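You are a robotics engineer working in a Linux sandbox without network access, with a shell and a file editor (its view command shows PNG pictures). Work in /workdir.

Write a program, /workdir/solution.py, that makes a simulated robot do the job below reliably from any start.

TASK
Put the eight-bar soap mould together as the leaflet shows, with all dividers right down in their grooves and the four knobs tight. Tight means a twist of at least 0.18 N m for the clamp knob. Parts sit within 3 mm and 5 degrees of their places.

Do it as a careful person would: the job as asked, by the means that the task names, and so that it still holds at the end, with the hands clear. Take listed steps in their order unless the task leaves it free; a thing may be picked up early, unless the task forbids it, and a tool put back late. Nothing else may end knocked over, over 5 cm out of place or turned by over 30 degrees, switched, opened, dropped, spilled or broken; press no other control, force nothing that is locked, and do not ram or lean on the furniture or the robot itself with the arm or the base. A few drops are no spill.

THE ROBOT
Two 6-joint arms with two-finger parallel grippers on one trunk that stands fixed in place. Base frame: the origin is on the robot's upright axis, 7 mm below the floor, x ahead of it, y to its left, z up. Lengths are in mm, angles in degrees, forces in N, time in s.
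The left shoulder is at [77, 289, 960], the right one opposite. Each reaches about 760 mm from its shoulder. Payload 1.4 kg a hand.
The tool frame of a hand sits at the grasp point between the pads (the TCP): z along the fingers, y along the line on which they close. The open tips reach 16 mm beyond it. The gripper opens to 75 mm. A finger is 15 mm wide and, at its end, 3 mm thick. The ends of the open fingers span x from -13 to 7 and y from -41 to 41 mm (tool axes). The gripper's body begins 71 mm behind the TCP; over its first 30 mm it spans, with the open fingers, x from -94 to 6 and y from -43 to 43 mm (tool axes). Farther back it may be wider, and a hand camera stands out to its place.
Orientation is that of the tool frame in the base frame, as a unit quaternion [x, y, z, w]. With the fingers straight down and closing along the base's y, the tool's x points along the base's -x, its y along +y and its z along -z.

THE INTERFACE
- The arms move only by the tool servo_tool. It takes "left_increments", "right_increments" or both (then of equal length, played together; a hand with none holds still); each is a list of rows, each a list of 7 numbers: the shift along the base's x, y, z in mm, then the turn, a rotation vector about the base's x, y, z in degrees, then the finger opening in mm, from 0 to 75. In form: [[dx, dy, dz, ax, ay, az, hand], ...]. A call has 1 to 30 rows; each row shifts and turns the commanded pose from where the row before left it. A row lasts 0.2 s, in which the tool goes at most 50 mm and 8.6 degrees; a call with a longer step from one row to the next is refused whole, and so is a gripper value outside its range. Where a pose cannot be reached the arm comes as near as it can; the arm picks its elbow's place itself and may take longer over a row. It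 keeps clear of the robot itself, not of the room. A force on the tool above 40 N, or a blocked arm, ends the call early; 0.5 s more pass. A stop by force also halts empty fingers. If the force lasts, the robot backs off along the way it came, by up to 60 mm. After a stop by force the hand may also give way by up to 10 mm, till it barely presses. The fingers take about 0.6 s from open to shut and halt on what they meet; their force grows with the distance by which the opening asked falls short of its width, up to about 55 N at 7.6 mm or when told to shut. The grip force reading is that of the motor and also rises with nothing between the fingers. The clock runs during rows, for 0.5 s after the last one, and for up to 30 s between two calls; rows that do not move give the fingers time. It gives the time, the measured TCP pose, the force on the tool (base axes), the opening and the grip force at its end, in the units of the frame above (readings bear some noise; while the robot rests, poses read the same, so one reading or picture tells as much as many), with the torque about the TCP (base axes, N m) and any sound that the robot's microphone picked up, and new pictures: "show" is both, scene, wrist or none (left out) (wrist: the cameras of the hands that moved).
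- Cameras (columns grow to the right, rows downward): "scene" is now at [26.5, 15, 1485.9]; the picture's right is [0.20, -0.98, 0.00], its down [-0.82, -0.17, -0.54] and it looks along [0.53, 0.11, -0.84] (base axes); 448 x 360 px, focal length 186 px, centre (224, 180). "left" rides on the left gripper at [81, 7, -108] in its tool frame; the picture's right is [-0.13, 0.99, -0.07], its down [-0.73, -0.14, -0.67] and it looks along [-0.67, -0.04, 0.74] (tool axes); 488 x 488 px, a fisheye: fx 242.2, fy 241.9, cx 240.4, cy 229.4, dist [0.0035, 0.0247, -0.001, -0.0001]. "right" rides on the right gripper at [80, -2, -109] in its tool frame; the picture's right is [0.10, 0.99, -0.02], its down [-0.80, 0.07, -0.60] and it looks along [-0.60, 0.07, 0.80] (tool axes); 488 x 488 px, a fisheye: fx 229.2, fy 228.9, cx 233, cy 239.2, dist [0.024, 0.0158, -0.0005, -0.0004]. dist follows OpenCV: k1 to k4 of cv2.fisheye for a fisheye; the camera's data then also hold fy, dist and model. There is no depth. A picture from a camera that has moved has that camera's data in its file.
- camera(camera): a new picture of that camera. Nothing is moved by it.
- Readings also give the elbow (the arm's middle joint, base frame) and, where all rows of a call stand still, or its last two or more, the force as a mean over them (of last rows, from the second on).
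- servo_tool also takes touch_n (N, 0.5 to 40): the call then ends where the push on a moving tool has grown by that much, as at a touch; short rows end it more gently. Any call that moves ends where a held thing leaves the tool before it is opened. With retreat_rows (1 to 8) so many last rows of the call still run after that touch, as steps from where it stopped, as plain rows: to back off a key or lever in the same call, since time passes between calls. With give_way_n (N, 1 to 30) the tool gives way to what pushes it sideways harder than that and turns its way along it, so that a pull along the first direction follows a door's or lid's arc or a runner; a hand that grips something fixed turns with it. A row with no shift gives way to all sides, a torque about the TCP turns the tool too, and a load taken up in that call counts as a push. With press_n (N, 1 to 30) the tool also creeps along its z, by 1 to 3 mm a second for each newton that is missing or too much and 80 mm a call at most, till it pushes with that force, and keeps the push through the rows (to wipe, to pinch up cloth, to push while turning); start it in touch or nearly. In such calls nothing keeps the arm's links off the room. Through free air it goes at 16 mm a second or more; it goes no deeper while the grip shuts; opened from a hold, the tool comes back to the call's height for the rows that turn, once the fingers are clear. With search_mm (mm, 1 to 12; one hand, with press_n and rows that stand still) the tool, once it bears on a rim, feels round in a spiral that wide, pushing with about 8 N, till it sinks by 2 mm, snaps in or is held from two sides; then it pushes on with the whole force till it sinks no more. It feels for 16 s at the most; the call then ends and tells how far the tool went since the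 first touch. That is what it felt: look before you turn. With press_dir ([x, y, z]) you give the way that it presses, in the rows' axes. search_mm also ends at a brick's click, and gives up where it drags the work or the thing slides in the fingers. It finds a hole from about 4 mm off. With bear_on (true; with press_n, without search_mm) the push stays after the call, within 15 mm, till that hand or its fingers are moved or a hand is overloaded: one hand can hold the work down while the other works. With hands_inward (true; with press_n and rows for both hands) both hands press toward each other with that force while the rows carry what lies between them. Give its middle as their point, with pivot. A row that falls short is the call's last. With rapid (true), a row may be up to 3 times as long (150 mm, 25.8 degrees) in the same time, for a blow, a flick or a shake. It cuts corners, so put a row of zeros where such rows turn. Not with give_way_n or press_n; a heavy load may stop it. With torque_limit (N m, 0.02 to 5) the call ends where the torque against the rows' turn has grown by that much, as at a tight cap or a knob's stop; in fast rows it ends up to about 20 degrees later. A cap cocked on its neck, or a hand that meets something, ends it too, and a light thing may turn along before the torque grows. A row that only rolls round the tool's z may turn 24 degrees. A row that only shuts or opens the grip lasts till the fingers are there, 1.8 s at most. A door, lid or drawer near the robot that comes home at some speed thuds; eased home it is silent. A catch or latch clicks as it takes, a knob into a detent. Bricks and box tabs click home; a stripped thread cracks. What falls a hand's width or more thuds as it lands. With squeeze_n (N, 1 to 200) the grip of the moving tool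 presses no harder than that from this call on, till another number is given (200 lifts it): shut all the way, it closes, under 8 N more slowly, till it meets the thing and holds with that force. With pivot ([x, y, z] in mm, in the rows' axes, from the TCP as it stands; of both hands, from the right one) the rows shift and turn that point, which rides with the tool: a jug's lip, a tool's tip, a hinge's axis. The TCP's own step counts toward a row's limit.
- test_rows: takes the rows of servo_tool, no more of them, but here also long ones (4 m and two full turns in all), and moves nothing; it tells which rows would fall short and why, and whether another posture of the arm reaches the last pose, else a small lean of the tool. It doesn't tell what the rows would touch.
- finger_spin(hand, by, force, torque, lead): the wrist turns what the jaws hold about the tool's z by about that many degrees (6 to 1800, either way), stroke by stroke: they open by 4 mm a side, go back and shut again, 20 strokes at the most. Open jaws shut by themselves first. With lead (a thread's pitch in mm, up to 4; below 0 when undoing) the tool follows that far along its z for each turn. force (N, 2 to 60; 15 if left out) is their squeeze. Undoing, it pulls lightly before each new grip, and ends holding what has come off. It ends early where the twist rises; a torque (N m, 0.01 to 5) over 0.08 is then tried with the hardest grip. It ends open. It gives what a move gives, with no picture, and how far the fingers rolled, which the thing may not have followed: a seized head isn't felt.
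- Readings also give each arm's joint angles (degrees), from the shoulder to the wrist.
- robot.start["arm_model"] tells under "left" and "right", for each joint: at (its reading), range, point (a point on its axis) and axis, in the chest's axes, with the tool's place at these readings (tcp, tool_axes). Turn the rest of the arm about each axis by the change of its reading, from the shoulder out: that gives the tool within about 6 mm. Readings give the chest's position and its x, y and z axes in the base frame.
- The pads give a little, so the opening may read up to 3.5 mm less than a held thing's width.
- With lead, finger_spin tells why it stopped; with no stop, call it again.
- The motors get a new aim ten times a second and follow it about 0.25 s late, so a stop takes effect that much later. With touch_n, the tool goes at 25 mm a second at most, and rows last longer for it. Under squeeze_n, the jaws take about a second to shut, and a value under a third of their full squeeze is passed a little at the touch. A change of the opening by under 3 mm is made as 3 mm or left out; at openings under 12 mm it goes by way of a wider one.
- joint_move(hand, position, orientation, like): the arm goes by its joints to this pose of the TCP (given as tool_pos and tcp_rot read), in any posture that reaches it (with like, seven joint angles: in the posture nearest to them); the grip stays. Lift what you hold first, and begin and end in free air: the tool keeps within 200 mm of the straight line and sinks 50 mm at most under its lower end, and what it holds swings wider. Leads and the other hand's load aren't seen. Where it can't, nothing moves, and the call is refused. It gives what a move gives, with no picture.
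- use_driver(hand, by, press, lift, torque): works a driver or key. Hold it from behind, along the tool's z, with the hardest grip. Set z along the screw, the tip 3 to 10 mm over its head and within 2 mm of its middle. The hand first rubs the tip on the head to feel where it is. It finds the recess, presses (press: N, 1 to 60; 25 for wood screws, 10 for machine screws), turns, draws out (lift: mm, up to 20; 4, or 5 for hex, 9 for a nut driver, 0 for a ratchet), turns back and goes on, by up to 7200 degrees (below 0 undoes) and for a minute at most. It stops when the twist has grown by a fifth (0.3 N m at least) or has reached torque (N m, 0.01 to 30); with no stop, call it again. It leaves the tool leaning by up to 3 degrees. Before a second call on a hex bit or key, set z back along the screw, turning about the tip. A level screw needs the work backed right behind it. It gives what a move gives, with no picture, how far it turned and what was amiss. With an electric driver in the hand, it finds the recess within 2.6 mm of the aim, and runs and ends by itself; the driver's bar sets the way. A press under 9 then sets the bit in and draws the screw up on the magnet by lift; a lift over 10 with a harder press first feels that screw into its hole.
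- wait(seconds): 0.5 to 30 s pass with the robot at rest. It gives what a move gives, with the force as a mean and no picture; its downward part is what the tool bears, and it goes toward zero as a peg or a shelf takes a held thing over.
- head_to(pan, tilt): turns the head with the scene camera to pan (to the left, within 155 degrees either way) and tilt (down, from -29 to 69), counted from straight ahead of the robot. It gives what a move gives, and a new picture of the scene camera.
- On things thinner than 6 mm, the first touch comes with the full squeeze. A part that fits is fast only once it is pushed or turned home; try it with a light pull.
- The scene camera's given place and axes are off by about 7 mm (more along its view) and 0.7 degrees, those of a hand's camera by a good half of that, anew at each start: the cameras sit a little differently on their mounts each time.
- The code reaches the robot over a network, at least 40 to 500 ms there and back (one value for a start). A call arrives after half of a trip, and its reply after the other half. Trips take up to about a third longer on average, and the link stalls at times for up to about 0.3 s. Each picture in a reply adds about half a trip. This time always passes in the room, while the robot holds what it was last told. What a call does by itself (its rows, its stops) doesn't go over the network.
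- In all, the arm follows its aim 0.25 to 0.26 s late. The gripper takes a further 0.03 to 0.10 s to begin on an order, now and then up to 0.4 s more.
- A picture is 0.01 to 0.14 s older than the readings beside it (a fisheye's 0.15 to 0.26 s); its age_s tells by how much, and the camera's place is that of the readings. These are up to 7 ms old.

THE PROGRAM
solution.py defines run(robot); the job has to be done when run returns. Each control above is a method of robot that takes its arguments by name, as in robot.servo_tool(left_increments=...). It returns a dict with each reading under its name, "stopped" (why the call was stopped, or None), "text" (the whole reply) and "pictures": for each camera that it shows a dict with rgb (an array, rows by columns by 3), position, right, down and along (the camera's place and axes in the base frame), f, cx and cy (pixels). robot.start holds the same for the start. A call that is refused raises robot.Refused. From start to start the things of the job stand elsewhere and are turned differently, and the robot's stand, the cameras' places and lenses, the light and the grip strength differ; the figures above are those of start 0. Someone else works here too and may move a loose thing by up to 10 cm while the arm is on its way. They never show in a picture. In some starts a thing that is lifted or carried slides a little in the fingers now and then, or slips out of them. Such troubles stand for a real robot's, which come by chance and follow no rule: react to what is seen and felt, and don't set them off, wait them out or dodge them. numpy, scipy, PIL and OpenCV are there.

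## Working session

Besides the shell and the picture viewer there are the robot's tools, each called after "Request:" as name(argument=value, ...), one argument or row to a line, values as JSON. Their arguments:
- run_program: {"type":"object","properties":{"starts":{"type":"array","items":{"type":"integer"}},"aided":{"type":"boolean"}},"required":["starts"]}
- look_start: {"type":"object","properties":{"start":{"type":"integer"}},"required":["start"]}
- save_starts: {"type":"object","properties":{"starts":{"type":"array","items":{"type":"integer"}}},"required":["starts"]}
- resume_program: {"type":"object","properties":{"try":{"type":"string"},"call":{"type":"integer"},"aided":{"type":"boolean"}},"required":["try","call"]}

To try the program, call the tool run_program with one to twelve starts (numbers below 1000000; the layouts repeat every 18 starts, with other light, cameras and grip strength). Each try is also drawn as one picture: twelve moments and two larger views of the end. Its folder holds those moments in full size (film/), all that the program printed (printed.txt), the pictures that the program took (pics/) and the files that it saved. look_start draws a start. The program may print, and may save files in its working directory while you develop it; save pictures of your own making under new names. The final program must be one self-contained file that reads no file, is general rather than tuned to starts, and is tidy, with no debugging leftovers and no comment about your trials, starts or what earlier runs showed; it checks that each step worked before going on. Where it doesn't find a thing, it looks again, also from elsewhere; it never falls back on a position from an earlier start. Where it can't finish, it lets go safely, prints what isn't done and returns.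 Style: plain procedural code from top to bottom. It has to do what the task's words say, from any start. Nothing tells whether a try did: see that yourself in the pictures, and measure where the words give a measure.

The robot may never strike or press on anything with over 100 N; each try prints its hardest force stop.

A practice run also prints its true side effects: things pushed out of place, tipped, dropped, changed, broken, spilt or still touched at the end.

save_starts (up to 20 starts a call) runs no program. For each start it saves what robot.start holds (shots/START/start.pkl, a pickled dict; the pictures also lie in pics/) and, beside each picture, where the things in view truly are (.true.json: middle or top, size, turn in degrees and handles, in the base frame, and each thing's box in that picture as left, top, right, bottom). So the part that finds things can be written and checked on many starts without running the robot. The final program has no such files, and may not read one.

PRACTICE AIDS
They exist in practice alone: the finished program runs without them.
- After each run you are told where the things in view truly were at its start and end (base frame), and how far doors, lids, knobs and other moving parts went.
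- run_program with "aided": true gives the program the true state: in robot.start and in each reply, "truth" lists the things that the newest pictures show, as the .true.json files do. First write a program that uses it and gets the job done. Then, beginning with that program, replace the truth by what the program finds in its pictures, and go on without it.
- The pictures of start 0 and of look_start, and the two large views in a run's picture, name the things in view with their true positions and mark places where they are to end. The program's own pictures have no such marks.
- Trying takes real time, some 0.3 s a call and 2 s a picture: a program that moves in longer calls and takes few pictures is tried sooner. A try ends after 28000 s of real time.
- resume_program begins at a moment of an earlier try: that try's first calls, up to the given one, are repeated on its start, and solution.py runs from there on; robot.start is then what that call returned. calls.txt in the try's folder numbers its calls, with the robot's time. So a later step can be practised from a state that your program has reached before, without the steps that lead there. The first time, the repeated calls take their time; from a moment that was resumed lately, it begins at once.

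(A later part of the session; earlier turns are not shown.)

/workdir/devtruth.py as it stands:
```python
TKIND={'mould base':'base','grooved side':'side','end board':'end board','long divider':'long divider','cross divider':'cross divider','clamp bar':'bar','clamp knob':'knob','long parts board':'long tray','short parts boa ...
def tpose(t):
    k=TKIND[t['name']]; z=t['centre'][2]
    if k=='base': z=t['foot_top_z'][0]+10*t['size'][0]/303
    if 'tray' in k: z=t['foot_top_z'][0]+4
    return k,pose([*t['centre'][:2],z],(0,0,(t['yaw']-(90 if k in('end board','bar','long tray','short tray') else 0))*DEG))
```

```bash
cd /workdir && cat src/f_find.py; cat dev.py
```

```text
# ---------------------------------------------------------------- finding things

def look_from(hand, target, offset, twist=0.0):
    """Look at target from about that offset, with the hand twisted by about that much against its arm."""
    spread = np.linspace(0, 1, 500)
    eyes = target + offset + RNG.normal(size=(500, 3)) * 130 * spread[:, None]
    out = eyes - ARM[hand]["root"]
    slips = RNG.normal(size=500) * spread
    yaws = np.arctan2(out[:, 1], out[:, 0]) + twist + slips
    z = unit(target - eyes)
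    y = unit(np.cross(np.c_[np.cos(yaws), np.sin(yaws), 0 * yaws], z))
    poses = np.tile(np.eye(4), (500, 1, 1))
    poses[:, :3] = np.stack([np.cross(y, z), y, z, eyes], -1)
    poses = poses @ spin(1, (16 + RNG.normal(size=500) * 3 * spread) * DEG) @ pose(-ARM[hand]["mount"][:3, 3])
    q, room = reach(hand, poses)
    ranked = np.argsort(norm(eyes - target - offset) + 60 * np.abs(slips))
    q = q[ranked][room[ranked] > 6 * DEG][:60]
    q = q[path_clearance(hand, q) > 25] if len(q) else q
    if not len(q):
        raise Trouble("the arm finds no place to look from")
    if not load_of(hand):
        ARM[hand]["opening"] = 75.0
    travel(hand, q[0])
    return look(hand)


def lattice(xs, ys, zs):
    return np.array(list(itertools.product(xs, ys, zs)), float)


def frame_points(x, y, z=0.0):
    """Points along the four sides of a level rectangle with that corner."""
    steps = np.linspace(-0.85, 0.85, 6)
    return np.vstack([lattice(steps * x, (-y, y), [z]), lattice((-x, x), steps * y, [z])])


def best_stance(view, shade, inner, outer, low, high):
    """The level pose between low and high (x, y, z, heading) at which inner points outshine outer ones most often."""
    draws = RNG.uniform(low, high, (12000, 4))
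    for age in range(6):
        poses = spin(2, draws[:, 3])
        poses[:, :3, 3] = draws[:, :3]
        pixels, shown = in_picture(view, apply(poses, np.vstack([inner, outer])))
        inside, outside = np.split(cv2.remap(shade, np.float32(pixels), None, cv2.INTER_LINEAR), 2, 1)
        merit = np.mean((inside - outside) / (np.abs(inside - outside) + 0.15) * shown[:, :len(inner)], 1)
        best = np.argsort(-merit)[:60]
        draws = np.repeat(draws[best], 30, 0)
        draws = np.clip(draws + RNG.normal(size=draws.shape) * [12, 12, 0, 0.1] * 0.55 ** age, low, high)
    return poses[best[0]], merit[best[0]]


def shades(view):
    """How white and how dark each pixel is."""
    red, _, blue = cv2.split(np.log(view["smooth"] + 20))
    return 2 * blue - red, -red - blue


def find_base(view):
    """Find the base by its white liner in the scene picture."""
    T, merit = best_stance(view, shades(view)[0], np.vstack([frame_points(92, 67, 10), frame_points(50, 35, 10)]),
                           np.vstack([frame_points(123, 94, 10), frame_points(133, 96, 10)]),
                           (200, -350, 750, 0), (700, 450, 750, np.pi))
    if merit > 0.6:
        add_thing("base", "base", T, [14, 14, 15, 0.05, 0.05, 3])
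    return merit > 0.6


def find_furnishings(view):
    """Find the dark trays beside the base and the white leaflet behind it in the scene picture."""
    white, dark = shades(view)
    x, y, z = *place("base")[:2, 3], bench()
    for name, side in (("long tray", 1), ("short tray", -1)):
        half, (near, far) = SHAPE[name]["half"] * scale(), sorted((y + side * 200, y + side * 500))
        T, _ = best_stance(view, dark, frame_points(*half[:2] - 9, 2 * half[2]), frame_points(*half[:2] + 10),
                           (x - 220, near, z, -0.7), (x + 220, far, z, 0.7))
        add_thing(name, name, shift(z=half[2]) @ T, [7, 7, 0.3, 0.03, 0.03, 2.5], "base")
    wide, _, high = SHAPE["leaflet"]["half"]
    sheet = shift(z=high * np.cos(LEAFLET_LEAN)) @ spin(0, -LEAFLET_LEAN)
    inner, outer = (apply(sheet @ spin(0, np.pi / 2), frame_points(wide + d, high + d)) for d in (-12, 12))
    T, _ = best_stance(view, white, inner, outer, (x + 120, y - 300, z, -2.3), (x + 450, y + 300, z, -0.8))
    add_thing("leaflet", "leaflet", T @ sheet, [0] * 6)


def straight_edges(view, around):
    """Straight edges near a point on the bench, as the rays to their two ends."""
    spots = level_grid(around, 1.0, bench() + 30)
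    flat, shown = colours(view, spots)
    found = [cv2.createLineSegmentDetector().detect(channel)[0] for channel in cv2.split(np.uint8(flat - 6))[::2]]
    ends = np.vstack([np.zeros((0, 2, 2))] + [lines.reshape(-1, 2, 2) for lines in found if lines is not None])
    columns, rows = ends.mean(1).astype(int).clip(0, len(spots) - 1).T
    ends = ends[(norm(ends[:, 0] - ends[:, 1]) > 30) & shown[rows, columns]]
    return unit(np.pad(ends, ((0, 0), (0, 0), (0, 1))) + spots[0, 0] - view["pose"][:3, 3])


def levels():
    """Heights at which a thing may rest: on the bench, a tray, the base or the mould's rim."""
    return bench() + np.array([0, 8, 20, 65]) * scale()


def poses_along(view, rays, kind, count, wild):
    """Poses that lay a long edge of a board on one of the straight edges; the share wild of them lie askew."""
    half, eye = SHAPE[kind]["half"] * scale(), view["pose"][:3, 3]
    weights = norm(rays[:, 0] - rays[:, 1])
    rays = RNG.choice(rays, count, p=weights / weights.sum())
    askew = RNG.random(count) < wild
    rolls = RNG.choice([0, np.pi / 2], count, p=[0.7, 0.3]) + askew * RNG.normal(size=count) * RNG.random(count) * 0.8
    corners = np.c_[np.zeros(count), RNG.choice([-1, 1], (count, 2))] * half
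    rise = np.sin(rolls) * corners[:, 1] + np.cos(rolls) * corners[:, 2]
    rise += np.abs(np.sin(rolls)) * half[1] + np.abs(np.cos(rolls)) * half[2]
    feet = np.repeat(RNG.choice(levels(), (count, 1), p=[0.25, 0.55, 0.1, 0.1]), 2, 1)
    feet[askew] = bench() + 70 * RNG.random((askew.sum(), 2)) ** 2
    a, b = (eye + rays[:, i] * ((feet[:, i] + rise - eye[2]) / rays[:, i, 2])[:, None] for i in (0, 1))
    x, spare = unit(b - a), half[0] - norm(b - a) / 2
    y = unit(np.cross(UP, x))
    poses = np.tile(np.eye(4), (count, 1, 1))
    poses[:, :3, :3] = np.stack([x, y, np.cross(x, y)], -1) @ spin(0, rolls)[:, :3, :3]
    poses[:, :3, 3] = ((a + b) / 2 + x * (spare * RNG.uniform(-3, 3, count).clip(-1, 1))[:, None]
                       - np.einsum("nij,nj->ni", poses[:, :3, :3], corners))
    return np.unique(poses[spare > -3], axis=0)


def colour_fit(view, kind, poses):
    """For each pose, the share of a board that shows in its own colour: teal, white or that of wood."""
    inside = lattice(np.linspace(-0.92, 0.92, 10), [0], [0]) + np.outer([1, -1] * 5, (0, 0.4, 0.4))
    points = apply(poses, inside * SHAPE[kind]["half"] * scale())
    points[..., 2] += 0.5 * (np.abs(poses[..., 2, 1:3]) @ SHAPE[kind]["half"][1:])[..., None]
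    found, shown = colours(view, points)
    red, green, blue = np.moveaxis(found, -1, 0)
    if kind == "cross divider":
        right = green > 1.08 * red
    elif kind == "long divider":
        right = (red < 1.2 * blue) & (green < 1.15 * red)
    else:
        right = red > 1.12 * blue
    return np.where(shown, right, 0.55).mean(-1)


def unhidden(view, points, things):
    return ~np.any([hidden(view["pose"][:3, 3], points, *thing) for thing in things], 0)


def marks_fit(view, kind, T, others):
    """Above 0 if the view shows a part's grooves and slots, or a knob's brass hub, where that pose has them."""
    if kind == "knob":
        points = apply(T, ring(0, 0, -9, 5)[:, :3] * scale())
        (found,), (shown,) = colours(view, points[None])
        brass = (found[:, 0] > 1.3 * found[:, 2]) & (found[:, 0] > 45)
        return np.sum((brass - 0.6) * (shown & unhidden(view, points, [(kind, T), *others])))
    marks = SHAPE[kind]["marks"] * scale()
    if not len(marks):
        return 0.0
    points = apply(T, [marks[:, :3] + np.outer(marks[:, 3] / 2 + 4, (side, 0, 0)) for side in (-1, 0, 1)])
    (before, cut, after), shown = colours(view, points)
    seen = shown.all(0) & unhidden(view, points[0], [(kind, T), *others]) & unhidden(view, points[2], [(kind, T), *others])
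    contrast = np.minimum(norm(cut - before), norm(cut - after)) - norm(before - after)
    return np.sum((np.tanh(contrast.clip(0) / (0.12 * norm(before) + 8)) - 0.1) * seen)


def right_way_round(views, kind, T, others):
    """Of the poses that fill the same room as T, the one whose marks show best, and by how much."""
    flips = [np.eye(4), shift(z=7 * scale()) @ spin(0, np.pi)] if kind == "knob" else [np.eye(4), spin(0, np.pi)]
    merits = [sum(marks_fit(view, kind, T @ flip, others) for view in views) for flip in flips]
    return T @ flips[np.argmax(merits)], np.ptp(merits)


def prominence(points):
    """Weights for points on a board: neighbours often hide all but its top."""
    return np.where(points[..., 2] > points[..., 2].max(-1, keepdims=True) - 8, 1.0, 0.25)


def outline_fit(view, kind, poses):
    """For each pose, how well the outline of a board's box lies on edges in the picture."""
    half, signs = SHAPE[kind]["half"] * scale(), (-1, 1)
    spots = np.vstack([lattice(np.linspace(-0.95, 0.95, 12), signs, signs),
                       lattice(signs, (-0.5, 0, 0.5), signs), lattice(signs, signs, (-0.5, 0, 0.5))])
    eyes = np.einsum("nji,nj->ni", poses[:, :3, :3], view["pose"][:3, 3] - poses[:, :3, 3]) / half
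    facing = (np.trunc(spots) * eyes[:, None] > 1).any(-1)
    pixels, shown = in_picture(view, apply(poses, spots * half))
    along = in_picture(view, apply(poses, spots * half + (np.abs(spots) < 1)))[0] - pixels
    layer = np.round(np.arctan2(along[..., 0], -along[..., 1]) * 12 / np.pi).astype(int) % 12
    total = 0
    for level, chart in enumerate(edge_maps(view)[:2]):
        columns, rows = np.moveaxis((pixels / 2 ** level + 0.5).astype(int), -1, 0)
        total = total + chart[rows.clip(0, len(chart) - 1), columns.clip(0, chart.shape[1] - 1), layer].astype(float)
    weights = (facing & shown) * prominence(apply(poses, spots * half))
    return np.sum(total * weights, 1) / (weights.sum(1) + 10)


def board_guesses(views, rays, kind, wild, most):
    """The best distinct poses for a board along the first view's straight edges."""
    poses = poses_along(views[0], rays, kind, 30000, wild) if len(rays) else np.zeros((0, 4, 4))
    for view in views:
        poses = poses[colour_fit(view, kind, poses) > 0.5] if len(poses) else poses
    poses = poses[room_for(kind, poses)]
    merit = np.zeros(len(poses))
    for view in views:
        merit += outline_fit(view, kind, poses)
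        better = np.argsort(-merit)[:100 + len(poses) // 3]
        poses, merit = poses[better], merit[better]
    guesses = []
    while len(poses) and len(guesses) < most:
        T = poses[0]
        poses = poses[norm(apply(inv(T), poses[:, :3, 3]) / (25, 6, 14)) + norm(poses[:, 2, 1:3] - T[2, 1:3]) > 1]
        for flip in spin(0, [0] if kind == "bar" else [0, np.pi]):
            guesses.append(polish(views, kind, levelled(kind, T) @ flip, [8, 1, 2, 0.7, 0.4, 0.4]))
            if tilt(kind, T) > 2 * DEG:
                guesses.append(polish(views, kind, T @ flip, [8, 1.5, 2, 5, 1.2, 0.5]))
    return guesses


def knob_guesses(views, around, most):
    """Poses for knobs at the round spots that have no colour of their own."""
    spots, total, count = level_grid(around, 2.0, bench() + 20), 0, 0.3
    for view in views:
        found, shown = colours(view, spots)
        red, green, blue = np.moveaxis(found, -1, 0)
        plain = shown & (red < 1.1 * blue + 4) & (green < 1.15 * red)
        total, count = total + plain * np.clip((260 - blue) / 180, 0, 1), count + shown
    roundness = cv2.GaussianBlur(total / count, (0, 0), 3.5) - 1.5 * cv2.GaussianBlur(total / count, (0, 0), 11)
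    peaks = (roundness == ndimage.maximum_filter(roundness, 15)) & (roundness > 0.1) & (count > 2)
    poses = np.array([pose(spot) for spot in spots[peaks][np.argsort(-roundness[peaks])]]).reshape(-1, 4, 4)
    tilts = [spin(2, k * np.pi / 3) @ spin(0, 42 * DEG) for k in range(6)]
    tilts += [spin(2, k * np.pi / 3) @ spin(0, np.pi / 2) for k in range(3)]
    others, guesses = list(layout(FURNISHINGS).values()), []
    clear = room_for("knob", shift(z=12) @ poses) & (apply(inv(place("leaflet")), poses[:, :3, 3])[:, 1] < -5)
    for T in poses[clear][:most]:
        T = polish(views, "knob", T, [4, 4, 7, 1.5, 1.5, 20])
        guesses.append(T)
        if evidence(views, "knob", T, others) < 0.65:
            guesses += [polish(views, "knob", T @ shift(z=3.5) @ tilt @ shift(z=-3.5), [3, 3, 3, 12, 14, 15])
                        for tilt in tilts]
    return guesses


def room_for(kind, poses):
    """Which poses of a part keep its core out of the things that are known."""
    core = lattice(np.linspace(-0.9, 0.9, 9), [0], [0]) * SHAPE[kind]["half"] * scale()
    return clearance(apply(poses, core), SHAPE[kind]["half"].min() * scale(), solids(FURNISHINGS), 5.0) > -2.5


def polish(views, kind, T, doubt):
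    """The pose, within doubt of T, at which a thing best fits some views."""
    others = list(layout(FURNISHINGS).values())
    sightings = [(view, in_room(seen_edges(view, kind, T, others), T)) for view in views]
    sightings = [sighting for sighting in sightings if len(sighting[1]) > 8]
    spread = np.kron(np.diag([1, DEG]), T[:3, :3]) * doubt
    return nudge(T, best_step(sightings, T[:3, 3], spread, 900)) if sightings else T


def evidence(views, kind, T, others):
    """How well the views back a thing's edges: those along it, the few across it and those in its worst fifth."""
    edges = [seen_edges(view, kind, T, others) for view in views]
    hits = np.concatenate([backed(view, in_room(local, T)) for view, local in zip(views, edges)])
    edges = np.vstack(edges)
    if kind == "knob" or not len(edges):
        return hits.sum() / (len(hits) + 5)
    across, weights = np.abs(edges[:, 3]) < 0.7, prominence(edges[:, 1:3] @ T[:3, 1:3].T)
    fifths = np.round(edges[:, 0] / SHAPE[kind]["half"][0] * 2.49)
    shares = [(hits[part] @ weights[part] + 1) / (weights[part].sum() + 3)
              for part in (across, ~across, *(fifths == k for k in range(-2, 3)))]
    return (shares[0] + shares[1] + min(shares[2:])) / 3


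def missing(kind):
    return [name for name in NAMES[kind] if name not in BODY]


def find_parts(views, around, kinds, wild):
    """Take note of the missing parts of these kinds that the kept views show, the surest ones first."""
    guesses = []
    for first, least in enumerate(np.linspace(0.66, 0.52, len(views))):
        turned = views[first:] + views[:first]
        for view in views:
            aim(view)
        rays = straight_edges(turned[0], around)
        for kind in filter(missing, kinds):
            if kind != "knob":
                guesses += [(kind, T) for T in board_guesses(turned, rays, kind, wild, len(missing(kind)) + 2)]
        guesses = accept(views, guesses, least)
        if "knob" in kinds and missing("knob") and first % 2:
            accept(views, [("knob", T) for T in knob_guesses(views, around, len(missing("knob")) + 1)], least - 0.1)


def accept(views, guesses, least):
    """Take note of the guesses that the views back at least so well; gives those that are still open."""
    tried = []
    while True:
        others = list(layout(FURNISHINGS).values())
        guesses = [(kind, T) for kind, T in guesses if missing(kind) and room_for(kind, T)]
        merits = [evidence(views, kind, T, others) - min(tilt(kind, T), 0.08) for kind, T in guesses]
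        if max(merits, default=0) < least - 0.15:
            return tried + [guess for guess, merit in zip(guesses, merits) if merit > 0.35]
        kind, T = guesses.pop(int(np.argmax(merits)))
        name, mean, cov = missing(kind)[0], MEAN.copy(), COV.copy()
        if enrol(views, name, kind, right_way_round(views, kind, T, others)[0]) < least + min(tilt(kind, T), 0.06):
            tried.append((kind, T))
            forget(name)
            MEAN[:], COV[:] = mean, cov
            for view in views:
                aim(view)


def enrol(views, name, kind, T):
    """Take note of a part at T, fit it to the kept views and tell how well they back it."""
    add_thing(name, kind, T, [1.5, 1, 1.5, 2, 0.7, 0.4] if kind != "knob" else [1, 1, 1.5, 1.5, 1.5, 6], "base")
    for view in views:
        match(view, [name], name, 0.35)
    for view in views:
        aim(view)
    return evidence(views, kind, place(name), list(layout([name, *FURNISHINGS]).values()))


def colours(view, points):
    """The colours at points (n, m, 3) in the room, and which of the points are in the picture."""
    pixels, shown = in_picture(view, points)
    found = cv2.remap(view["smooth"], np.float32(pixels), None, cv2.INTER_LINEAR)
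    return found / WHITE.get(view["camera"], 1) + 6, shown


def learn_white(views):
    """Take a camera's colour cast from the bare liner, in the view that shows it least bright."""
    samples = [colours(view, apply(place("base"), frame_points(70, 50, LINER[2]))[None]) for view in views]
    white = min((np.median(found[shown], 0) for found, shown in samples if shown.any()), key=np.sum)
    WHITE[views[0]["camera"]] = white / white.min()


def level_grid(around, step, height):
    steps = np.arange(-270, 270, step)
    xs, ys = np.meshgrid(around[0] + steps, around[1] + steps)
    return np.stack([xs, ys, np.full_like(xs, height)], -1)


def levelled(kind, T):
    """The nearest pose in which a part lies square on one of its faces, with its top where it was."""
    axis = 2 if kind == "knob" else 1 + np.argmax(np.abs(T[2, 1:3]))
    upward = T[:3, axis] * np.sign(T[2, axis])
    top = T[:3, 3] + upward * SHAPE[kind]["half"][axis] * scale()
    return pose(top, unit(np.cross(upward, UP)) * np.arccos(min(upward[2], 1))) @ pose(-top) @ T


def tilt(kind, T):
    return norm(gap(T, levelled(kind, T))[3:])


def views_of(hand, target, stances):
    """Kept views of target from each offset and twist (degrees), which are mirrored for the right hand."""
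    views = []
    for x, y, z, twist in stances:
        try:
            view = look_from(hand, target, np.array([x, y * SIGN[hand], z]), twist * DEG * SIGN[hand])
        except Trouble:
            continue
        views.append(keep(view, len(views)))
    return views


def seat_on_level(name):
    """A knob that stands upright stands on one of the known levels."""
    T, height = place(name), half_size(name)[2]
    foot = levels()[np.argmin(np.abs(levels() + height - T[2, 3]))]
    if tilt("knob", T) < 6 * DEG and abs(foot + height - T[2, 3]) < 3:
        assume(name, shift(z=foot + height - T[2, 3]) @ levelled("knob", T), "base", [np.inf, np.inf, 0.4, 1, 1, np.inf])


def search_at(around, kinds, wild):
    """Look closely at a part of the bench, drop what is no longer there and note the missing parts of these kinds."""
    hand = "left" if around[1] > 0 else "right"
    park(OTHER[hand])
    target = np.r_[around[:2], bench() + 30]
    views = views_of(hand, target, [(-60, 0, 250, -70), (-70, -70, 290, 0), (-70, 70, 290, 0), (20, 50, 260, -15)])
    if len(views) < 3:
        return
    for view in views:
        aim(view)
    for name in [name for kind in SEATS for name in loose(kind)]:
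        shown = sum(view["backing"].get(name, (0, 0))[1] > 25 for view in views)
        if shown > 2 and norm(place(name)[:3, 3] - target) < 180 and not any(shows(view, name) for view in views):
            kinds = [*kinds, BODY[name]["kind"]]
            lose(name)
    before = set(BODY)
    find_parts(views, target, sorted(set(kinds)), wild)
    for name in set(NAMES["knob"]) & set(BODY) - before:
        seat_on_level(name)
    for name in FURNISHINGS[:2]:
        if norm(place(name)[:3, 3] - target) < 120:
            others = list(layout(FURNISHINGS).values())
            fits = [place(name)] + [polish(views, name, place(name), [12, 12, 0, 0, 0, 3]) for _ in range(2)]
            set_place(name, max(fits, key=lambda T: evidence(views, name, T, others)), None)


def loose(kind):
    return [name for name in NAMES[kind] if name in BODY and BODY[name]["parent"] is None]


def lose(name):
    """Note that a part is not where it was thought to be."""
    LAST_SEEN[BODY[name]["kind"]] = place(name)[:2, 3]
    forget(name)


def search_for(kind):
    """Look for a part of a kind, first where one was last seen and then all over the bench."""
    count, first = len(missing(kind)), LAST_SEEN[kind]
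    spots = lattice((280, 430, 570), place("base")[1, 3] + np.arange(-510, 511, 170), [0])[:, :2]
    for spot in [first, first + RNG.normal(size=2) * 30, *spots[np.argsort(norm(spots - first))]]:
        search_at(spot, [kind], 0.5)
        if len(missing(kind)) < count:
            return
    raise Trouble(f"no {kind} is to be seen")


def find_base_again():
    """Find the base, with all that is on it, after it has been moved."""
    hand = "left" if place("base")[1, 3] > 0 else "right"
    park(OTHER[hand])
    for doubt in (12, 40, 50, 60):
        loosen("base", [doubt, doubt, 0.3, 0.03, 0.03, doubt / 4])
        if shows(look_from(hand, place("base")[:3, 3], RNG.normal(size=3) * 30 + (-70, 0, 300)), "base"):
            return
    raise Trouble("the base is not to be seen")


def survey():
    """Find everything on the bench, and learn each arm's errors from views of the base."""
    for hand in HANDS:
        park(hand, 35 * DEG)
    for pan, dip in ((8, 56), (25, 50), (-12, 50)):
        order("head_to", pan=pan, tilt=dip)
        scene = snapshot_of("scene")
        if find_base(scene):
            break
    else:
        raise Trouble("the base is not to be seen")
    find_furnishings(scene)
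    for hand in HANDS[::-1]:
        park(OTHER[hand])
        views = views_of(hand, place("base")[:3, 3], [(-30, 0, 250, -50), (-80, 60, 290, 0), (-130, 130, 230, 50)])
        views = [view for view in views if shows(view, "base")]
        if not views:
            raise Trouble("the base is not to be seen")
        learn_white(views)
    match(scene, ["base"], "base", 0.4)
    find_furnishings(scene)
    for tray, kinds in (("long tray", ["side", "long divider", "bar"]), ("short tray", ["end board", "cross divider", "knob"])):
        spot = place(tray)[:2, 3] - (15, 0)
        LAST_SEEN.update({kind: spot - (130 * (kind == "knob"), 0) for kind in kinds})
        search_at(spot, kinds, 0.15)
# loads the source modules into one namespace for offline work
import os
os.environ.setdefault('OPENBLAS_NUM_THREADS','1')
import glob,pickle,time,sys
for _f in sorted(glob.glob('/workdir/src/*.py')): exec(compile(open(_f).read(),_f,'exec'))
from tools_view import load,truth,save,up,grid,plot
np.set_printoptions(precision=2,suppress=True,linewidth=200)
exec(open('/workdir/devtruth.py').read())
def draw(view,k=1.6,things=None,crop=330):
    im=up(view['picture']['rgb'],k).copy(); things=things or layout()
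    fr=up(view['free'].astype(np.uint8),k); im[cv2.morphologyEx(fr,cv2.MORPH_GRADIENT,np.ones((2,2)))>0]=(0,0,255)
    for n,(kind,T) in things.items():
        e=in_room(seen_edges(view,kind,T,[t for m,t in things.items() if m!=n]),T)
        if not len(e): continue
        for u,ok in zip(edge_pixels(view,e)[0],backed(view,e)): cv2.circle(im,(int(((u[0]+.5)*k-.5)*8),int(((u[1]+.5)*k-.5)*8)),7,(0,255,0) if ok else (255,0,0),-1,cv2.LINE_AA,3)
    return im if view['camera']=='scene' else im[:int(crop*k)][::-1,::-1]
COV0=COV.copy()
def reset():
    COV[:]=COV0; MEAN[:]=0; BODY.clear(); WHITE.clear()
import zlib
def getlog(k,st=None): return pickle.load(open(glob.glob('/workdir/runs/%03d_start%s/log.pkl'%(k,'*' if st is None else st))[0],'rb'))
def restore(b):
    s=pickle.loads(zlib.decompress(b)); n=len(s['MEAN']); MEAN[:]=0; COV[:]=0; MEAN[:n]=s['MEAN']; COV[:n,:n]=s['COV']; BODY.clear(); BODY.update(s['BODY']); ROBOT.update(s['ROBOT']); WHITE.update(s.get('WHITE',{})); LAST_SEEN.update(s.get('LAST_SEEN',{}))
    for h in HANDS: ARM[h].clear(); ARM[h].update(s['ARM'][h])
def moves(L):
    class R: start=L[0][2]
    wake(R); C={h:forward(h,ARM[h]['read']) for h in HANDS}; Q={h:ARM[h]['read'] for h in HANDS}; out=[]
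    for i,e in enumerate(L):
        n,k,r=e[:3]
        if n!='servo_tool': continue
        for h in HANDS:
            if h+'_increments' in k:
                c=[C[h]]
                for row in k[h+'_increments']: c.append(nudge(c[-1],np.array(row[:6])*[1,1,1,DEG,DEG,DEG]))
                C[h]=c[-1]; q=read_joints(h,r); p,a=joint_lines(h,arm_frames(h,q)); tcp=forward(h,q)[:3,3]
                tau=np.cross(a,tcp-p)@r[h+'_force']/1000+a@r[h+'_wrist_torque']
                out.append(dict(i=i,h=h,c=inverse(h,np.array(c))[0]/DEG,q0=Q[h]/DEG,q1=q/DEG,tau=tau,r=r))
            Q[h]=read_joints(h,r)
    return out
def scat(sets,lim,w=330,title='',ylim=None):
    im=np.full((w,w,3),255,np.uint8); ylim=ylim or lim; f=lambda x,y:(int(w/2+x/lim*w/2),int(w/2-y/ylim*w/2))
    for g in np.arange(-10,10.1,.5): cv2.line(im,f(g,-ylim),f(g,ylim),(225,)*3 if g else (0,0,0)); cv2.line(im,f(-lim,g),f(lim,g),(225,)*3 if g else (0,0,0))
    for (X,Y),c in zip(sets,[(255,0,0),(0,150,0),(0,0,255),(200,0,200)]):
        for x,y in zip(X,Y): cv2.circle(im,f(np.clip(x,-lim*.98,lim*.98),y),2,c,-1)
    cv2.putText(im,title,(5,14),0,.5,(0,0,0)); cv2.rectangle(im,(0,0),(w-1,w-1),(0,0,0)); return im
def relook(L,i,learn=True):
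    n,k,r,sn=L[i]; restore(sn); c=k.get('camera','scene'); v=make_view(c,r['pictures'][c])
    return study(v) if learn else v
def raw(L,i): return L[i][2]['pictures'][L[i][1].get('camera','scene')]['rgb']
def sub(f,a,b,n=1):
    f=glob.glob('/workdir/src/%s*'%f)[0] if len(f)==1 else f
    s=open(f).read(); assert s.count(a)>=1,(f,a); open(f,'w').write(s.replace(a,b,n))
def alltruth(L,upto=40):
    out=[]
    for e in L[:upto]:
        for t in e[2].get('truth',[]):
            if not any(o['name']==t['name'] and norm(np.subtract(o['centre'],t['centre']))<6 for o in out): out.append(t)
    return out
def replay(L):
    """yields (i,camera,picture) while following the readings"""
    class R: start=L[0][2]
    reset(); wake(R)
    for i,e in enumerate(L):
        n,k,r=e[:3]
        if n=='servo_tool':
            ROBOT['reply']=r
            for h in HANDS: note_joints(h,read_joints(h,r)); ARM[h]['width']=r[h+'_grip_width']
        if n=='camera': yield i,k['camera'],r['pictures'][k['camera']]
SETS=[(13,s) for s in (180,181,183,184,185,188,189,190,194,195)]+[(12,0),(12,1),(12,2)]
```

Request:
run_program(
  starts=[0,1,2,3,4,6,8,9],
  aided=true,
)

```text
start 0: the program ran to its end; ended at 297 s after 55 calls; force stops 0; side effects: none; picture: runs/014_start0/film.png
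truly, at the start (base frame, mm): mould base middle [423.0, 66.0, 791.0], turned -88.0 degrees; grooved side middle [404.0, 344.0, 777.0], turned -162.0 degrees; clamp bar middle [396.0, 487.0, 760.0], turned -73.0 degrees; grooved side middle [418.0, 302.0, 777.0], turned -162.0 degrees; clamp bar middle [377.0, 426.0, 760.0], turned -77.0 degrees; long divider middle [391.0, 385.0, 777.0], turned -162.0 degrees; end board middle [476.0, -158.0, 777.0], turned 98.0 degrees; end board middle [482.0, -201.0, 777.0], turned 98.0 degrees; cross divider middle [490.0, -259.0, 777.0], turned -175.0 degrees; cross divider middle [495.0, -287.0, 777.0], turned -172.0 degrees; cross divider middle [488.0, -318.0, 777.0], turned -169.0 degrees; clamp knob middle [308.0, -156.0, 757.0], turned 25.0 degrees; clamp knob middle [369.0, -229.0, 764.0], turned -92.0 degrees; clamp knob middle [373.0, -281.0, 764.0], turned 162.0 degrees; clamp knob middle [357.0, -353.0, 764.0], turned -157.0 degrees; long parts board middle [390.0, 386.0, 759.0], turned -72.0 degrees
truly, at the end (base frame, mm): mould base middle [423.0, 66.0, 791.0], turned -88.0 degrees; grooved side middle [404.0, 344.0, 777.0], turned -162.0 degrees; clamp bar middle [396.0, 487.0, 760.0], turned -73.0 degrees; grooved side middle [418.0, 302.0, 777.0], turned -162.0 degrees; clamp bar middle [377.0, 426.0, 760.0], turned -77.0 degrees; long divider middle [391.0, 385.0, 777.0], turned -162.0 degrees; end board middle [476.0, -158.0, 777.0], turned 98.0 degrees; end board middle [482.0, -201.0, 777.0], turned 98.0 degrees; cross divider middle [490.0, -259.0, 777.0], turned -175.0 degrees; cross divider middle [495.0, -287.0, 777.0], turned -172.0 degrees; cross divider middle [488.0, -318.0, 777.0], turned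 -169.0 degrees; clamp knob middle [308.0, -156.0, 757.0], turned 25.0 degrees; clamp knob middle [369.0, -229.0, 764.0], turned -92.0 degrees; clamp knob middle [373.0, -281.0, 764.0], turned 162.0 degrees; clamp knob middle [357.0, -353.0, 764.0], turned -157.0 degrees; long parts board middle [390.0, 386.0, 759.0], turned -72.0 degrees
[36 88s] Trouble: there is no way to get a side to its seat
[38 118s] Trouble: there is no way to get a side to its seat
[40 142s] Trouble: there is no way to get a side to its seat
[42 162s] Trouble: there is no way to get a side to its seat
[44 186s] Trouble: there is no way to get a side to its seat
[46 209s] Trouble: there is no way to get a side to its seat
[48 232s] Trouble: there is no way to get a side to its seat
[50 254s] Trouble: there is no way to get a side to its seat
[55 297s] real 427 cpu 210

start 1: the program ran to its end; ended at 786 s after 361 calls; force stops 0; side effects: none; picture: runs/014_start1/film.png
truly, at the start (base frame, mm): mould base middle [430.0, 41.0, 787.0], turned 76.0 degrees; grooved side middle [566.0, 286.0, 774.0], turned -1.0 degrees; clamp bar middle [538.0, 446.0, 757.0], turned 97.0 degrees; grooved side middle [529.0, 243.0, 774.0], turned -179.0 degrees; clamp bar middle [520.0, 375.0, 757.0], turned 90.0 degrees; long divider middle [536.0, 337.0, 774.0], turned 178.0 degrees; end board middle [504.0, -187.0, 774.0], turned 80.0 degrees; end board middle [497.0, -228.0, 774.0], turned -101.0 degrees; cross divider middle [467.0, -261.0, 774.0], turned 154.0 degrees; cross divider middle [483.0, -311.0, 774.0], turned 170.0 degrees; cross divider middle [487.0, -338.0, 774.0], turned 169.0 degrees; clamp knob middle [376.0, -161.0, 761.0], turned 126.0 degrees;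 clamp knob middle [352.0, -195.0, 761.0], turned -55.0 degrees; clamp knob middle [359.0, -283.0, 761.0], turned 73.0 degrees; clamp knob middle [266.0, -326.0, 753.0], turned -42.0 degrees; long parts board middle [536.0, 338.0, 756.0], turned -92.0 degrees
truly, at the end (base frame, mm): mould base middle [431.0, 41.0, 787.0], turned 76.0 degrees; grooved side middle [346.0, 62.0, 786.0], turned -104.0 degrees; clamp bar middle [538.0, 446.0, 757.0], turned 97.0 degrees; grooved side middle [515.0, 21.0, 786.0], turned 76.0 degrees; clamp bar middle [520.0, 375.0, 757.0], turned 90.0 degrees; long divider middle [431.0, 42.0, 785.0], turned 76.0 degrees; end board middle [405.0, -65.0, 786.0], turned 76.0 degrees; end board middle [456.0, 147.0, 786.0], turned -104.0 degrees; cross divider middle [418.0, -10.0, 786.0], turned 166.0 degrees; cross divider middle [430.0, 41.0, 785.0], turned 167.0 degrees; cross divider middle [488.0, -334.0, 765.0], turned 171.0 degrees; clamp knob middle [376.0, -158.0, 761.0], turned 127.0 degrees; clamp knob middle [352.0, -192.0, 761.0], turned -54.0 degrees; clamp knob middle [359.0, -281.0, 761.0], turned 73.0 degrees; clamp knob middle [266.0, -326.0, 753.0], turned -42.0 degrees; short parts board middle [462.0, -260.0, 756.0], turned -99.0 degrees
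[334 740s] Trouble: the cross divider is not where it was
[344 757s] Trouble: there is no way to get a cross divider to its seat
[346 762s] Trouble: there is no way to get a cross divider to its seat
[348 765s] Trouble: there is no way to get a cross divider to its seat
[350 768s] Trouble: there is no way to get a cross divider to its seat
[352 771s] Trouble: there is no way to get a cross divider to its seat
[354 774s] Trouble: there is no way to get a cross divider to its seat
[356 777s] Trouble: there is no way to get a cross divider to its seat
[361 786s] real 1295 cpu 68

start 2: the program ran to its end; ended at 2601 s after 1112 calls; force stops 0; side effects: bm knob1 is still touched; picture: runs/014_start2/film.png
truly, at the start (base frame, mm): mould base middle [338.0, 20.0, 781.0], turned -83.0 degrees; grooved side middle [329.0, 319.0, 768.0], turned -179.0 degrees; clamp bar middle [326.0, 448.0, 752.0], turned 86.0 degrees; grooved side middle [335.0, 268.0, 768.0], turned 179.0 degrees; clamp bar middle [338.0, 392.0, 752.0], turned 89.0 degrees; long divider middle [337.0, 351.0, 768.0], turned 179.0 degrees; end board middle [372.0, -184.0, 768.0], turned 106.0 degrees; end board middle [383.0, -224.0, 768.0], turned 106.0 degrees; cross divider middle [394.0, -264.0, 768.0], turned -164.0 degrees; cross divider middle [405.0, -303.0, 768.0], turned -164.0 degrees; cross divider middle [416.0, -343.0, 768.0], turned 29.0 degrees; clamp knob middle [246.0, -206.0, 755.0], turned 64.0 degrees; clamp knob middle [257.0, -276.0, 755.0], turned -148.0 degrees; clamp knob middle [287.0, -312.0, 755.0], turned 150.0 degrees; clamp knob middle [276.0, -417.0, 751.0], turned -70.0 degrees; short parts board middle [366.0, -270.0, 751.0], turned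 -74.0 degrees
truly, at the end (base frame, mm): mould base middle [338.0, 20.0, 781.0], turned -83.0 degrees; grooved side middle [253.0, 10.0, 780.0], turned -83.0 degrees; clamp bar middle [352.0, -101.0, 806.0], turned 97.0 degrees; grooved side middle [423.0, 31.0, 780.0], turned 97.0 degrees; clamp bar middle [322.0, 141.0, 806.0], turned 98.0 degrees; long divider middle [338.0, 20.0, 779.0], turned 97.0 degrees; end board middle [351.0, -87.0, 780.0], turned 97.0 degrees; end board middle [324.0, 127.0, 780.0], turned -83.0 degrees; cross divider middle [338.0, 20.0, 783.0], turned -173.0 degrees; cross divider middle [344.0, -32.0, 782.0], turned -173.0 degrees; cross divider middle [331.0, 71.0, 781.0], turned 7.0 degrees; clamp knob middle [245.0, -205.0, 755.0], turned 64.0 degrees; clamp knob middle [237.0, 130.0, 820.0], turned 111.0 degrees; clamp knob middle [438.0, -90.0, 820.0], turned 15.0 degrees; clamp knob middle [268.0, -112.0, 820.0], turned -24.0 degrees; long parts board middle [337.0, 352.0, 751.0], turned -91.0 degrees
solution.py:2359: RuntimeWarning: invalid value encountered in arccos
  s=_next(name,*a); g=s.get('grip'); print('  plan',name,s['do'],s['hand'],'%.1f'%s['cost'],s.get('then',{}).get('do',''),'' if g is None else (g[:3,3],int(np.arccos(-g[2,2])/DEG))); return s
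[78 192s] Trouble: the side 2 slipped out of the fingers
[160 362s] Trouble: the arm finds no place to look from
[222 496s] Trouble: cannot convert float NaN to integer
[224 500s] Trouble: cannot convert float NaN to integer
[418 926s] Trouble: the arm finds no place to look from
[573 1292s] Trouble: the cross divider is not where it was
[625 1408s] Trouble: the arm finds no place to look from
[850 1935s] Trouble: the knob is not where it was
                                                                                                                            ~~~^^^^^^^^^^^^^^^^^^^^^^^^
ValueError: cannot convert float NaN to integer

[1112 2599s] real 4183 cpu 181

start 3: the program ran to its end; ended at 1102 s after 466 calls; force stops 0; side effects: bm side0 on the floor; bm cross2 on the floor; picture: runs/014_start3/film.png
truly, at the start (base frame, mm): mould base middle [466.0, 141.0, 790.0], turned -82.0 degrees; grooved side middle [409.0, 399.0, 776.0], turned -172.0 degrees; clamp bar middle [360.0, 546.0, 758.0], turned 94.0 degrees; grooved side middle [414.0, 357.0, 776.0], turned -175.0 degrees; clamp bar middle [395.0, 494.0, 758.0], turned 96.0 degrees; long divider middle [399.0, 449.0, 776.0], turned -174.0 degrees; end board middle [505.0, -97.0, 776.0], turned 97.0 degrees; end board middle [514.0, -140.0, 776.0], turned 97.0 degrees; cross divider middle [518.0, -166.0, 776.0], turned -171.0 degrees; cross divider middle [525.0, -210.0, 776.0], turned -171.0 degrees; cross divider middle [532.0, -254.0, 776.0], turned -171.0 degrees; clamp knob middle [355.0, -111.0, 762.0], turned 176.0 degrees; clamp knob middle [391.0, -148.0, 762.0], turned -19.0 degrees; clamp knob middle [379.0, -221.0, 762.0], turned -34.0 degrees; clamp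 knob middle [401.0, -275.0, 762.0], turned -68.0 degrees; long parts board middle [399.0, 450.0, 757.0], turned -84.0 degrees
truly, at the end (base frame, mm): mould base middle [420.0, 115.0, 790.0], turned -77.0 degrees; grooved side middle [155.0, -1229.0, 14.0], turned -19.0 degrees; clamp bar middle [360.0, 546.0, 758.0], turned 94.0 degrees; grooved side middle [510.0, 136.0, 789.0], turned 103.0 degrees; clamp bar middle [395.0, 493.0, 758.0], turned 96.0 degrees; long divider middle [420.0, 115.0, 788.0], turned 103.0 degrees; end board middle [447.0, 1.0, 789.0], turned 103.0 degrees; end board middle [393.0, 227.0, 789.0], turned -77.0 degrees; cross divider middle [517.0, -164.0, 776.0], turned -171.0 degrees; cross divider middle [432.0, 60.0, 788.0], turned -167.0 degrees; cross divider middle [167.0, -421.0, 7.0], turned 151.0 degrees; clamp knob middle [354.0, -110.0, 762.0], turned 176.0 degrees; clamp knob middle [391.0, -147.0, 762.0], turned -19.0 degrees; clamp knob middle [379.0, -220.0, 762.0], turned -34.0 degrees; clamp knob middle [401.0, -274.0, 762.0], turned -68.0 degrees; long parts board middle [399.0, 450.0, 757.0], turned -84.0 degrees
solution.py:2359: RuntimeWarning: invalid value encountered in arccos
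  s=_next(name,*a); g=s.get('grip'); print('  plan',name,s['do'],s['hand'],'%.1f'%s['cost'],s.get('then',{}).get('do',''),'' if g is None else (g[:3,3],int(np.arccos(-g[2,2])/DEG))); return s
[255 589s] Trouble: cannot convert float NaN to integer
[368 859s] Trouble: the arm finds no place to look from
[383 896s] Trouble: the arm finds no place to look from
[404 949s] Trouble: the arm finds no place to look from
[422 992s] Trouble: the arm finds no place to look from
[437 1028s] Trouble: the arm finds no place to look from
[444 1038s] Trouble: the base is not where it was
[450 1056s] Trouble: there is no clear way for the arm
                                                                                                                            ~~~^^^^^^^^^^^^^^^^^^^^^^^^
ValueError: cannot convert float NaN to integer

[466 1101s] real 1945 cpu 87

start 4: the program ran to its end; ended at 2338 s after 1088 calls; force stops 1, the hardest at 40 N; side effects: none; picture: runs/014_start4/film.png
truly, at the start (base frame, mm): mould base middle [456.0, -63.0, 780.0], turned -114.0 degrees; grooved side middle [485.0, 214.0, 766.0], turned 167.0 degrees; clamp bar middle [499.0, 360.0, 749.0], turned 77.0 degrees; grooved side middle [474.0, 173.0, 766.0], turned 166.0 degrees; clamp bar middle [505.0, 297.0, 749.0], turned 76.0 degrees; long divider middle [495.0, 256.0, 766.0], turned 166.0 degrees; end board middle [416.0, -276.0, 766.0], turned 87.0 degrees; end board middle [400.0, -336.0, 766.0], turned 85.0 degrees; cross divider middle [404.0, -367.0, 766.0], turned 173.0 degrees; cross divider middle [393.0, -421.0, 766.0], turned 175.0 degrees; cross divider middle [376.0, -438.0, 766.0], turned 173.0 degrees; clamp knob middle [280.0, -284.0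, 753.0], turned 31.0 degrees; clamp knob middle [265.0, -326.0, 753.0], turned -117.0 degrees; clamp knob middle [259.0, -397.0, 753.0], turned -115.0 degrees; clamp knob middle [240.0, -460.0, 753.0], turned -13.0 degrees; short parts board middle [367.0, -375.0, 748.0], turned -95.0 degrees
truly, at the end (base frame, mm): mould base middle [449.0, -88.0, 780.0], turned -108.0 degrees; grooved side middle [533.0, -116.0, 778.0], turned 72.0 degrees; clamp bar middle [410.0, -209.0, 805.0], turned 72.0 degrees; grooved side middle [364.0, -61.0, 778.0], turned -108.0 degrees; clamp bar middle [488.0, 31.0, 805.0], turned 72.0 degrees; long divider middle [448.0, -89.0, 778.0], turned 72.0 degrees; end board middle [483.0, 17.0, 778.0], turned -108.0 degrees; end board middle [414.0, -194.0, 778.0], turned 72.0 degrees; cross divider middle [432.0, -140.0, 781.0], turned 162.0 degrees; cross divider middle [448.0, -89.0, 781.0], turned 162.0 degrees; cross divider middle [465.0, -38.0, 780.0], turned 162.0 degrees; clamp knob middle [494.0, -235.0, 819.0], turned -113.0 degrees; clamp knob middle [404.0, 59.0, 825.0], turned 180.0 degrees; clamp knob middle [406.0, 64.0, 843.0], turned 37.0 degrees; clamp knob middle [326.0, -181.0, 819.0], turned 142.0 degrees; short parts board middle [367.0, -374.0, 748.0], turned -95.0 degrees
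[272 569s] Trouble: the arm finds no place to look from
[796 1733s] Trouble: the knob 3 does not sit in the fingers as it shou
[880 1915s] Trouble: the arm finds no place to look from
[913 1986s] Trouble: the arm finds no place to look from
[946 2043s] Trouble: the arm finds no place to look from
[970 2093s] Trouble: the base is not where it was
[978 2116s] Trouble: the knob is not on its stud
[982 2121s] Trouble: the knob is not where it was
[1088 2338s] real 3976 cpu 166

start 6: the program ran to its end; ended at 2573 s after 1244 calls; force stops 1, the hardest at 40 N; side effects: bm knob3 on the floor; picture: runs/014_start6/film.png
truly, at the start (base frame, mm): mould base middle [475.0, 10.0, 780.0], turned -98.0 degrees; grooved side middle [492.0, 264.0, 766.0], turned 172.0 degrees; clamp bar middle [510.0, 418.0, 747.0], turned 76.0 degrees; grooved side middle [494.0, 210.0, 766.0], turned 167.0 degrees; clamp bar middle [514.0, 357.0, 747.0], turned 82.0 degrees; long divider middle [499.0, 309.0, 765.0], turned 172.0 degrees; end board middle [447.0, -197.0, 766.0], turned 82.0 degrees; end board middle [440.0, -243.0, 766.0], turned 82.0 degrees; cross divider middle [434.0, -288.0, 765.0], turned 172.0 degrees; cross divider middle [416.0, -315.0, 765.0], turned 170.0 degrees; cross divider middle [412.0, -362.0, 765.0], turned 175.0 degrees; clamp knob middle [321.0, -190.0, 751.0], turned 20.0 degrees; clamp knob middle [298.0, -244.0, 751.0], turned -95.0 degrees; clamp knob middle [292.0, -313.0, 751.0], turned -96.0 degrees; clamp knob middle [263.0, -359.0, 751.0], turned -166.0 degrees; short parts board middle [403.0, -282.0, 746.0], turned -98.0 degrees
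truly, at the end (base frame, mm): mould base middle [446.0, 13.0, 780.0], turned -97.0 degrees; grooved side middle [352.0, 26.0, 778.0], turned -97.0 degrees; clamp bar middle [429.0, -121.0, 808.0], turned 83.0 degrees; grooved side middle [540.0, 1.0, 778.0], turned 83.0 degrees; clamp bar middle [463.0, 147.0, 808.0], turned 83.0 degrees; long divider middle [446.0, 13.0, 778.0], turned 83.0 degrees; end board middle [431.0, -105.0, 778.0], turned 83.0 degrees; end board middle [461.0, 131.0, 778.0], turned -97.0 degrees; cross divider middle [439.0, -44.0, 780.0], turned 173.0 degrees; cross divider middle [446.0, 13.0, 780.0], turned 173.0 degrees; cross divider middle [453.0, 70.0, 780.0], turned 173.0 degrees; clamp knob middle [335.0, -108.0, 822.0], turned -105.0 degrees; clamp knob middle [522.0, -133.0, 822.0], turned 23.0 degrees; clamp knob middle [370.0, 159.0, 829.0], turned 37.0 degrees; short parts board middle [405.0, -283.0, 746.0], turned -97.0 degrees; long parts board middle [499.0, 310.0, 746.0], turned -98.0 degrees
[755 1661s] Trouble: the fingers did not close on the knob 3
[774 1689s] Trouble: the fingers did not close on the knob 3
[782 1705s] Trouble: the knob is not where it was
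[806 1754s] Trouble: the fingers did not close on the knob 4
[814 1771s] Trouble: the knob is not where it was
[870 1874s] Trouble: the arm finds no place to look from
[891 1911s] Trouble: the knob 3 does not sit in the fingers as it shou
[1079 2258s] Trouble: no knob is to be seen
[1244 2573s] real 3650 cpu 240

start 8: the program ran to its end; ended at 1171 s after 534 calls; force stops 0; side effects: none; picture: runs/014_start8/film.png
truly, at the start (base frame, mm): mould base middle [511.0, 107.0, 786.0], turned -98.0 degrees; grooved side middle [493.0, 386.0, 772.0], turned 172.0 degrees; clamp bar middle [510.0, 535.0, 754.0], turned 91.0 degrees; grooved side middle [487.0, 342.0, 772.0], turned 172.0 degrees; clamp bar middle [518.0, 467.0, 754.0], turned 79.0 degrees; long divider middle [499.0, 429.0, 772.0], turned 172.0 degrees; end board middle [469.0, -104.0, 772.0], turned 81.0 degrees; end board middle [462.0, -147.0, 772.0], turned 81.0 degrees; cross divider middle [455.0, -191.0, 772.0], turned 171.0 degrees; cross divider middle [449.0, -234.0, 772.0], turned 171.0 degrees; cross divider middle [442.0, -278.0, 772.0], turned -24.0 degrees; clamp knob middle [313.0, -77.0, 759.0], turned 120.0 degrees; clamp knob middle [340.0, -117.0, 759.0], turned -86.0 degrees; clamp knob middle [304.0, -217.0, 759.0], turned -164.0 degrees; clamp knob middle [303.0, -260.0, 759.0], turned 107.0 degrees; long parts board middle [499.0, 430.0, 753.0], turned -98.0 degrees
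truly, at the end (base frame, mm): mould base middle [439.0, 111.0, 786.0], turned -97.0 degrees; grooved side middle [530.0, 100.0, 785.0], turned 83.0 degrees; clamp bar middle [510.0, 535.0, 754.0], turned 91.0 degrees; grooved side middle [349.0, 123.0, 785.0], turned -97.0 degrees; clamp bar middle [518.0, 467.0, 754.0], turned 79.0 degrees; long divider middle [439.0, 111.0, 784.0], turned 83.0 degrees; end board middle [425.0, -3.0, 785.0], turned 83.0 degrees; end board middle [454.0, 224.0, 785.0], turned -97.0 degrees; cross divider middle [440.0, 111.0, 791.0], turned 173.0 degrees; cross divider middle [432.0, 56.0, 784.0], turned 173.0 degrees; cross divider middle [439.0, -281.0, 767.0], turned -30.0 degrees; clamp knob middle [313.0, -75.0, 759.0], turned 120.0 degrees; clamp knob middle [340.0, -115.0, 759.0], turned -86.0 degrees; clamp knob middle [305.0, -215.0, 759.0], turned -164.0 degrees; clamp knob middle [304.0, -258.0, 759.0], turned 108.0 degrees; long parts board middle [499.0, 430.0, 753.0], turned -98.0 degrees
solution.py:2359: RuntimeWarning: invalid value encountered in arccos
  s=_next(name,*a); g=s.get('grip'); print('  plan',name,s['do'],s['hand'],'%.1f'%s['cost'],s.get('then',{}).get('do',''),'' if g is None else (g[:3,3],int(np.arccos(-g[2,2])/DEG))); return s
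[223 468s] Trouble: cannot convert float NaN to integer
[225 471s] Trouble: cannot convert float NaN to integer
[227 473s] Trouble: cannot convert float NaN to integer
[271 564s] Trouble: the cross divider is not where it was
[358 752s] Trouble: the arm finds no place to look from
[378 795s] Trouble: the arm finds no place to look from
[404 859s] Trouble: the arm finds no place to look from
[419 896s] Trouble: the arm finds no place to look from
                                                                                                                            ~~~^^^^^^^^^^^^^^^^^^^^^^^^
ValueError: cannot convert float NaN to integer

[534 1171s] real 2215 cpu 94

start 9: the program ran to its end; ended at 1090 s after 488 calls; force stops 0; side effects: none; picture: runs/014_start9/film.png
truly, at the start (base frame, mm): mould base middle [458.0, 121.0, 787.0], turned -178.0 degrees; grooved side middle [447.0, 370.0, 773.0], turned -176.0 degrees; clamp bar middle [424.0, 528.0, 756.0], turned 83.0 degrees; grooved side middle [462.0, 322.0, 773.0], turned -2.0 degrees; clamp bar middle [441.0, 456.0, 756.0], turned 94.0 degrees; long divider middle [444.0, 413.0, 773.0], turned -176.0 degrees; end board middle [516.0, -100.0, 773.0], turned 98.0 degrees; end board middle [522.0, -143.0, 773.0], turned 98.0 degrees; cross divider middle [528.0, -186.0, 773.0], turned -157.0 degrees; cross divider middle [535.0, -229.0, 773.0], turned -172.0 degrees; cross divider middle [541.0, -254.0, 773.0], turned -170.0 degrees; clamp knob middle [388.0, -134.0, 760.0], turned 146.0 degrees; clamp knob middle [404.0, -183.0, 760.0], turned -137.0 degrees; clamp knob middle [418.0, -225.0, 760.0], turned -145.0 degrees; clamp knob middle [402.0, -271.0, 760.0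], turned -12.0 degrees; long parts board middle [444.0, 414.0, 755.0], turned -86.0 degrees
truly, at the end (base frame, mm): mould base middle [486.0, 180.0, 787.0], turned -163.0 degrees; grooved side middle [402.0, 209.0, 822.0], turned -159.0 degrees; clamp bar middle [419.0, 538.0, 756.0], turned 86.0 degrees; grooved side middle [466.0, 51.0, 810.0], turned 36.0 degrees; clamp bar middle [441.0, 467.0, 756.0], turned 97.0 degrees; long divider middle [486.0, 180.0, 785.0], turned -163.0 degrees; end board middle [379.0, 148.0, 785.0], turned 17.0 degrees; end board middle [595.0, 212.0, 785.0], turned -163.0 degrees; cross divider middle [387.0, 106.0, 834.0], turned -69.0 degrees; cross divider middle [493.0, 98.0, 777.0], turned -95.0 degrees; cross divider middle [539.0, -245.0, 763.0], turned -172.0 degrees; clamp knob middle [387.0, -135.0, 760.0], turned 146.0 degrees; clamp knob middle [403.0, -184.0, 760.0], turned -137.0 degrees; clamp knob middle [418.0, -226.0, 760.0], turned -145.0 degrees; clamp knob middle [401.0, -271.0, 760.0], turned -12.0 degrees; long parts board middle [446.0, 425.0, 755.0], turned -83.0 degrees
[393 887s] Trouble: the cross divider is not in its seat
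[397 894s] Trouble: the cross divider is not where it was
[424 952s] Trouble: the base is not where it was
[435 974s] Trouble: the base is not to be seen
[441 984s] Trouble: the base is not where it was
[453 1013s] Trouble: the base is not where it was
[463 1033s] Trouble: the base is not where it was
[474 1055s] Trouble: the base is not to be seen
[488 1090s] real 1936 cpu 118
```

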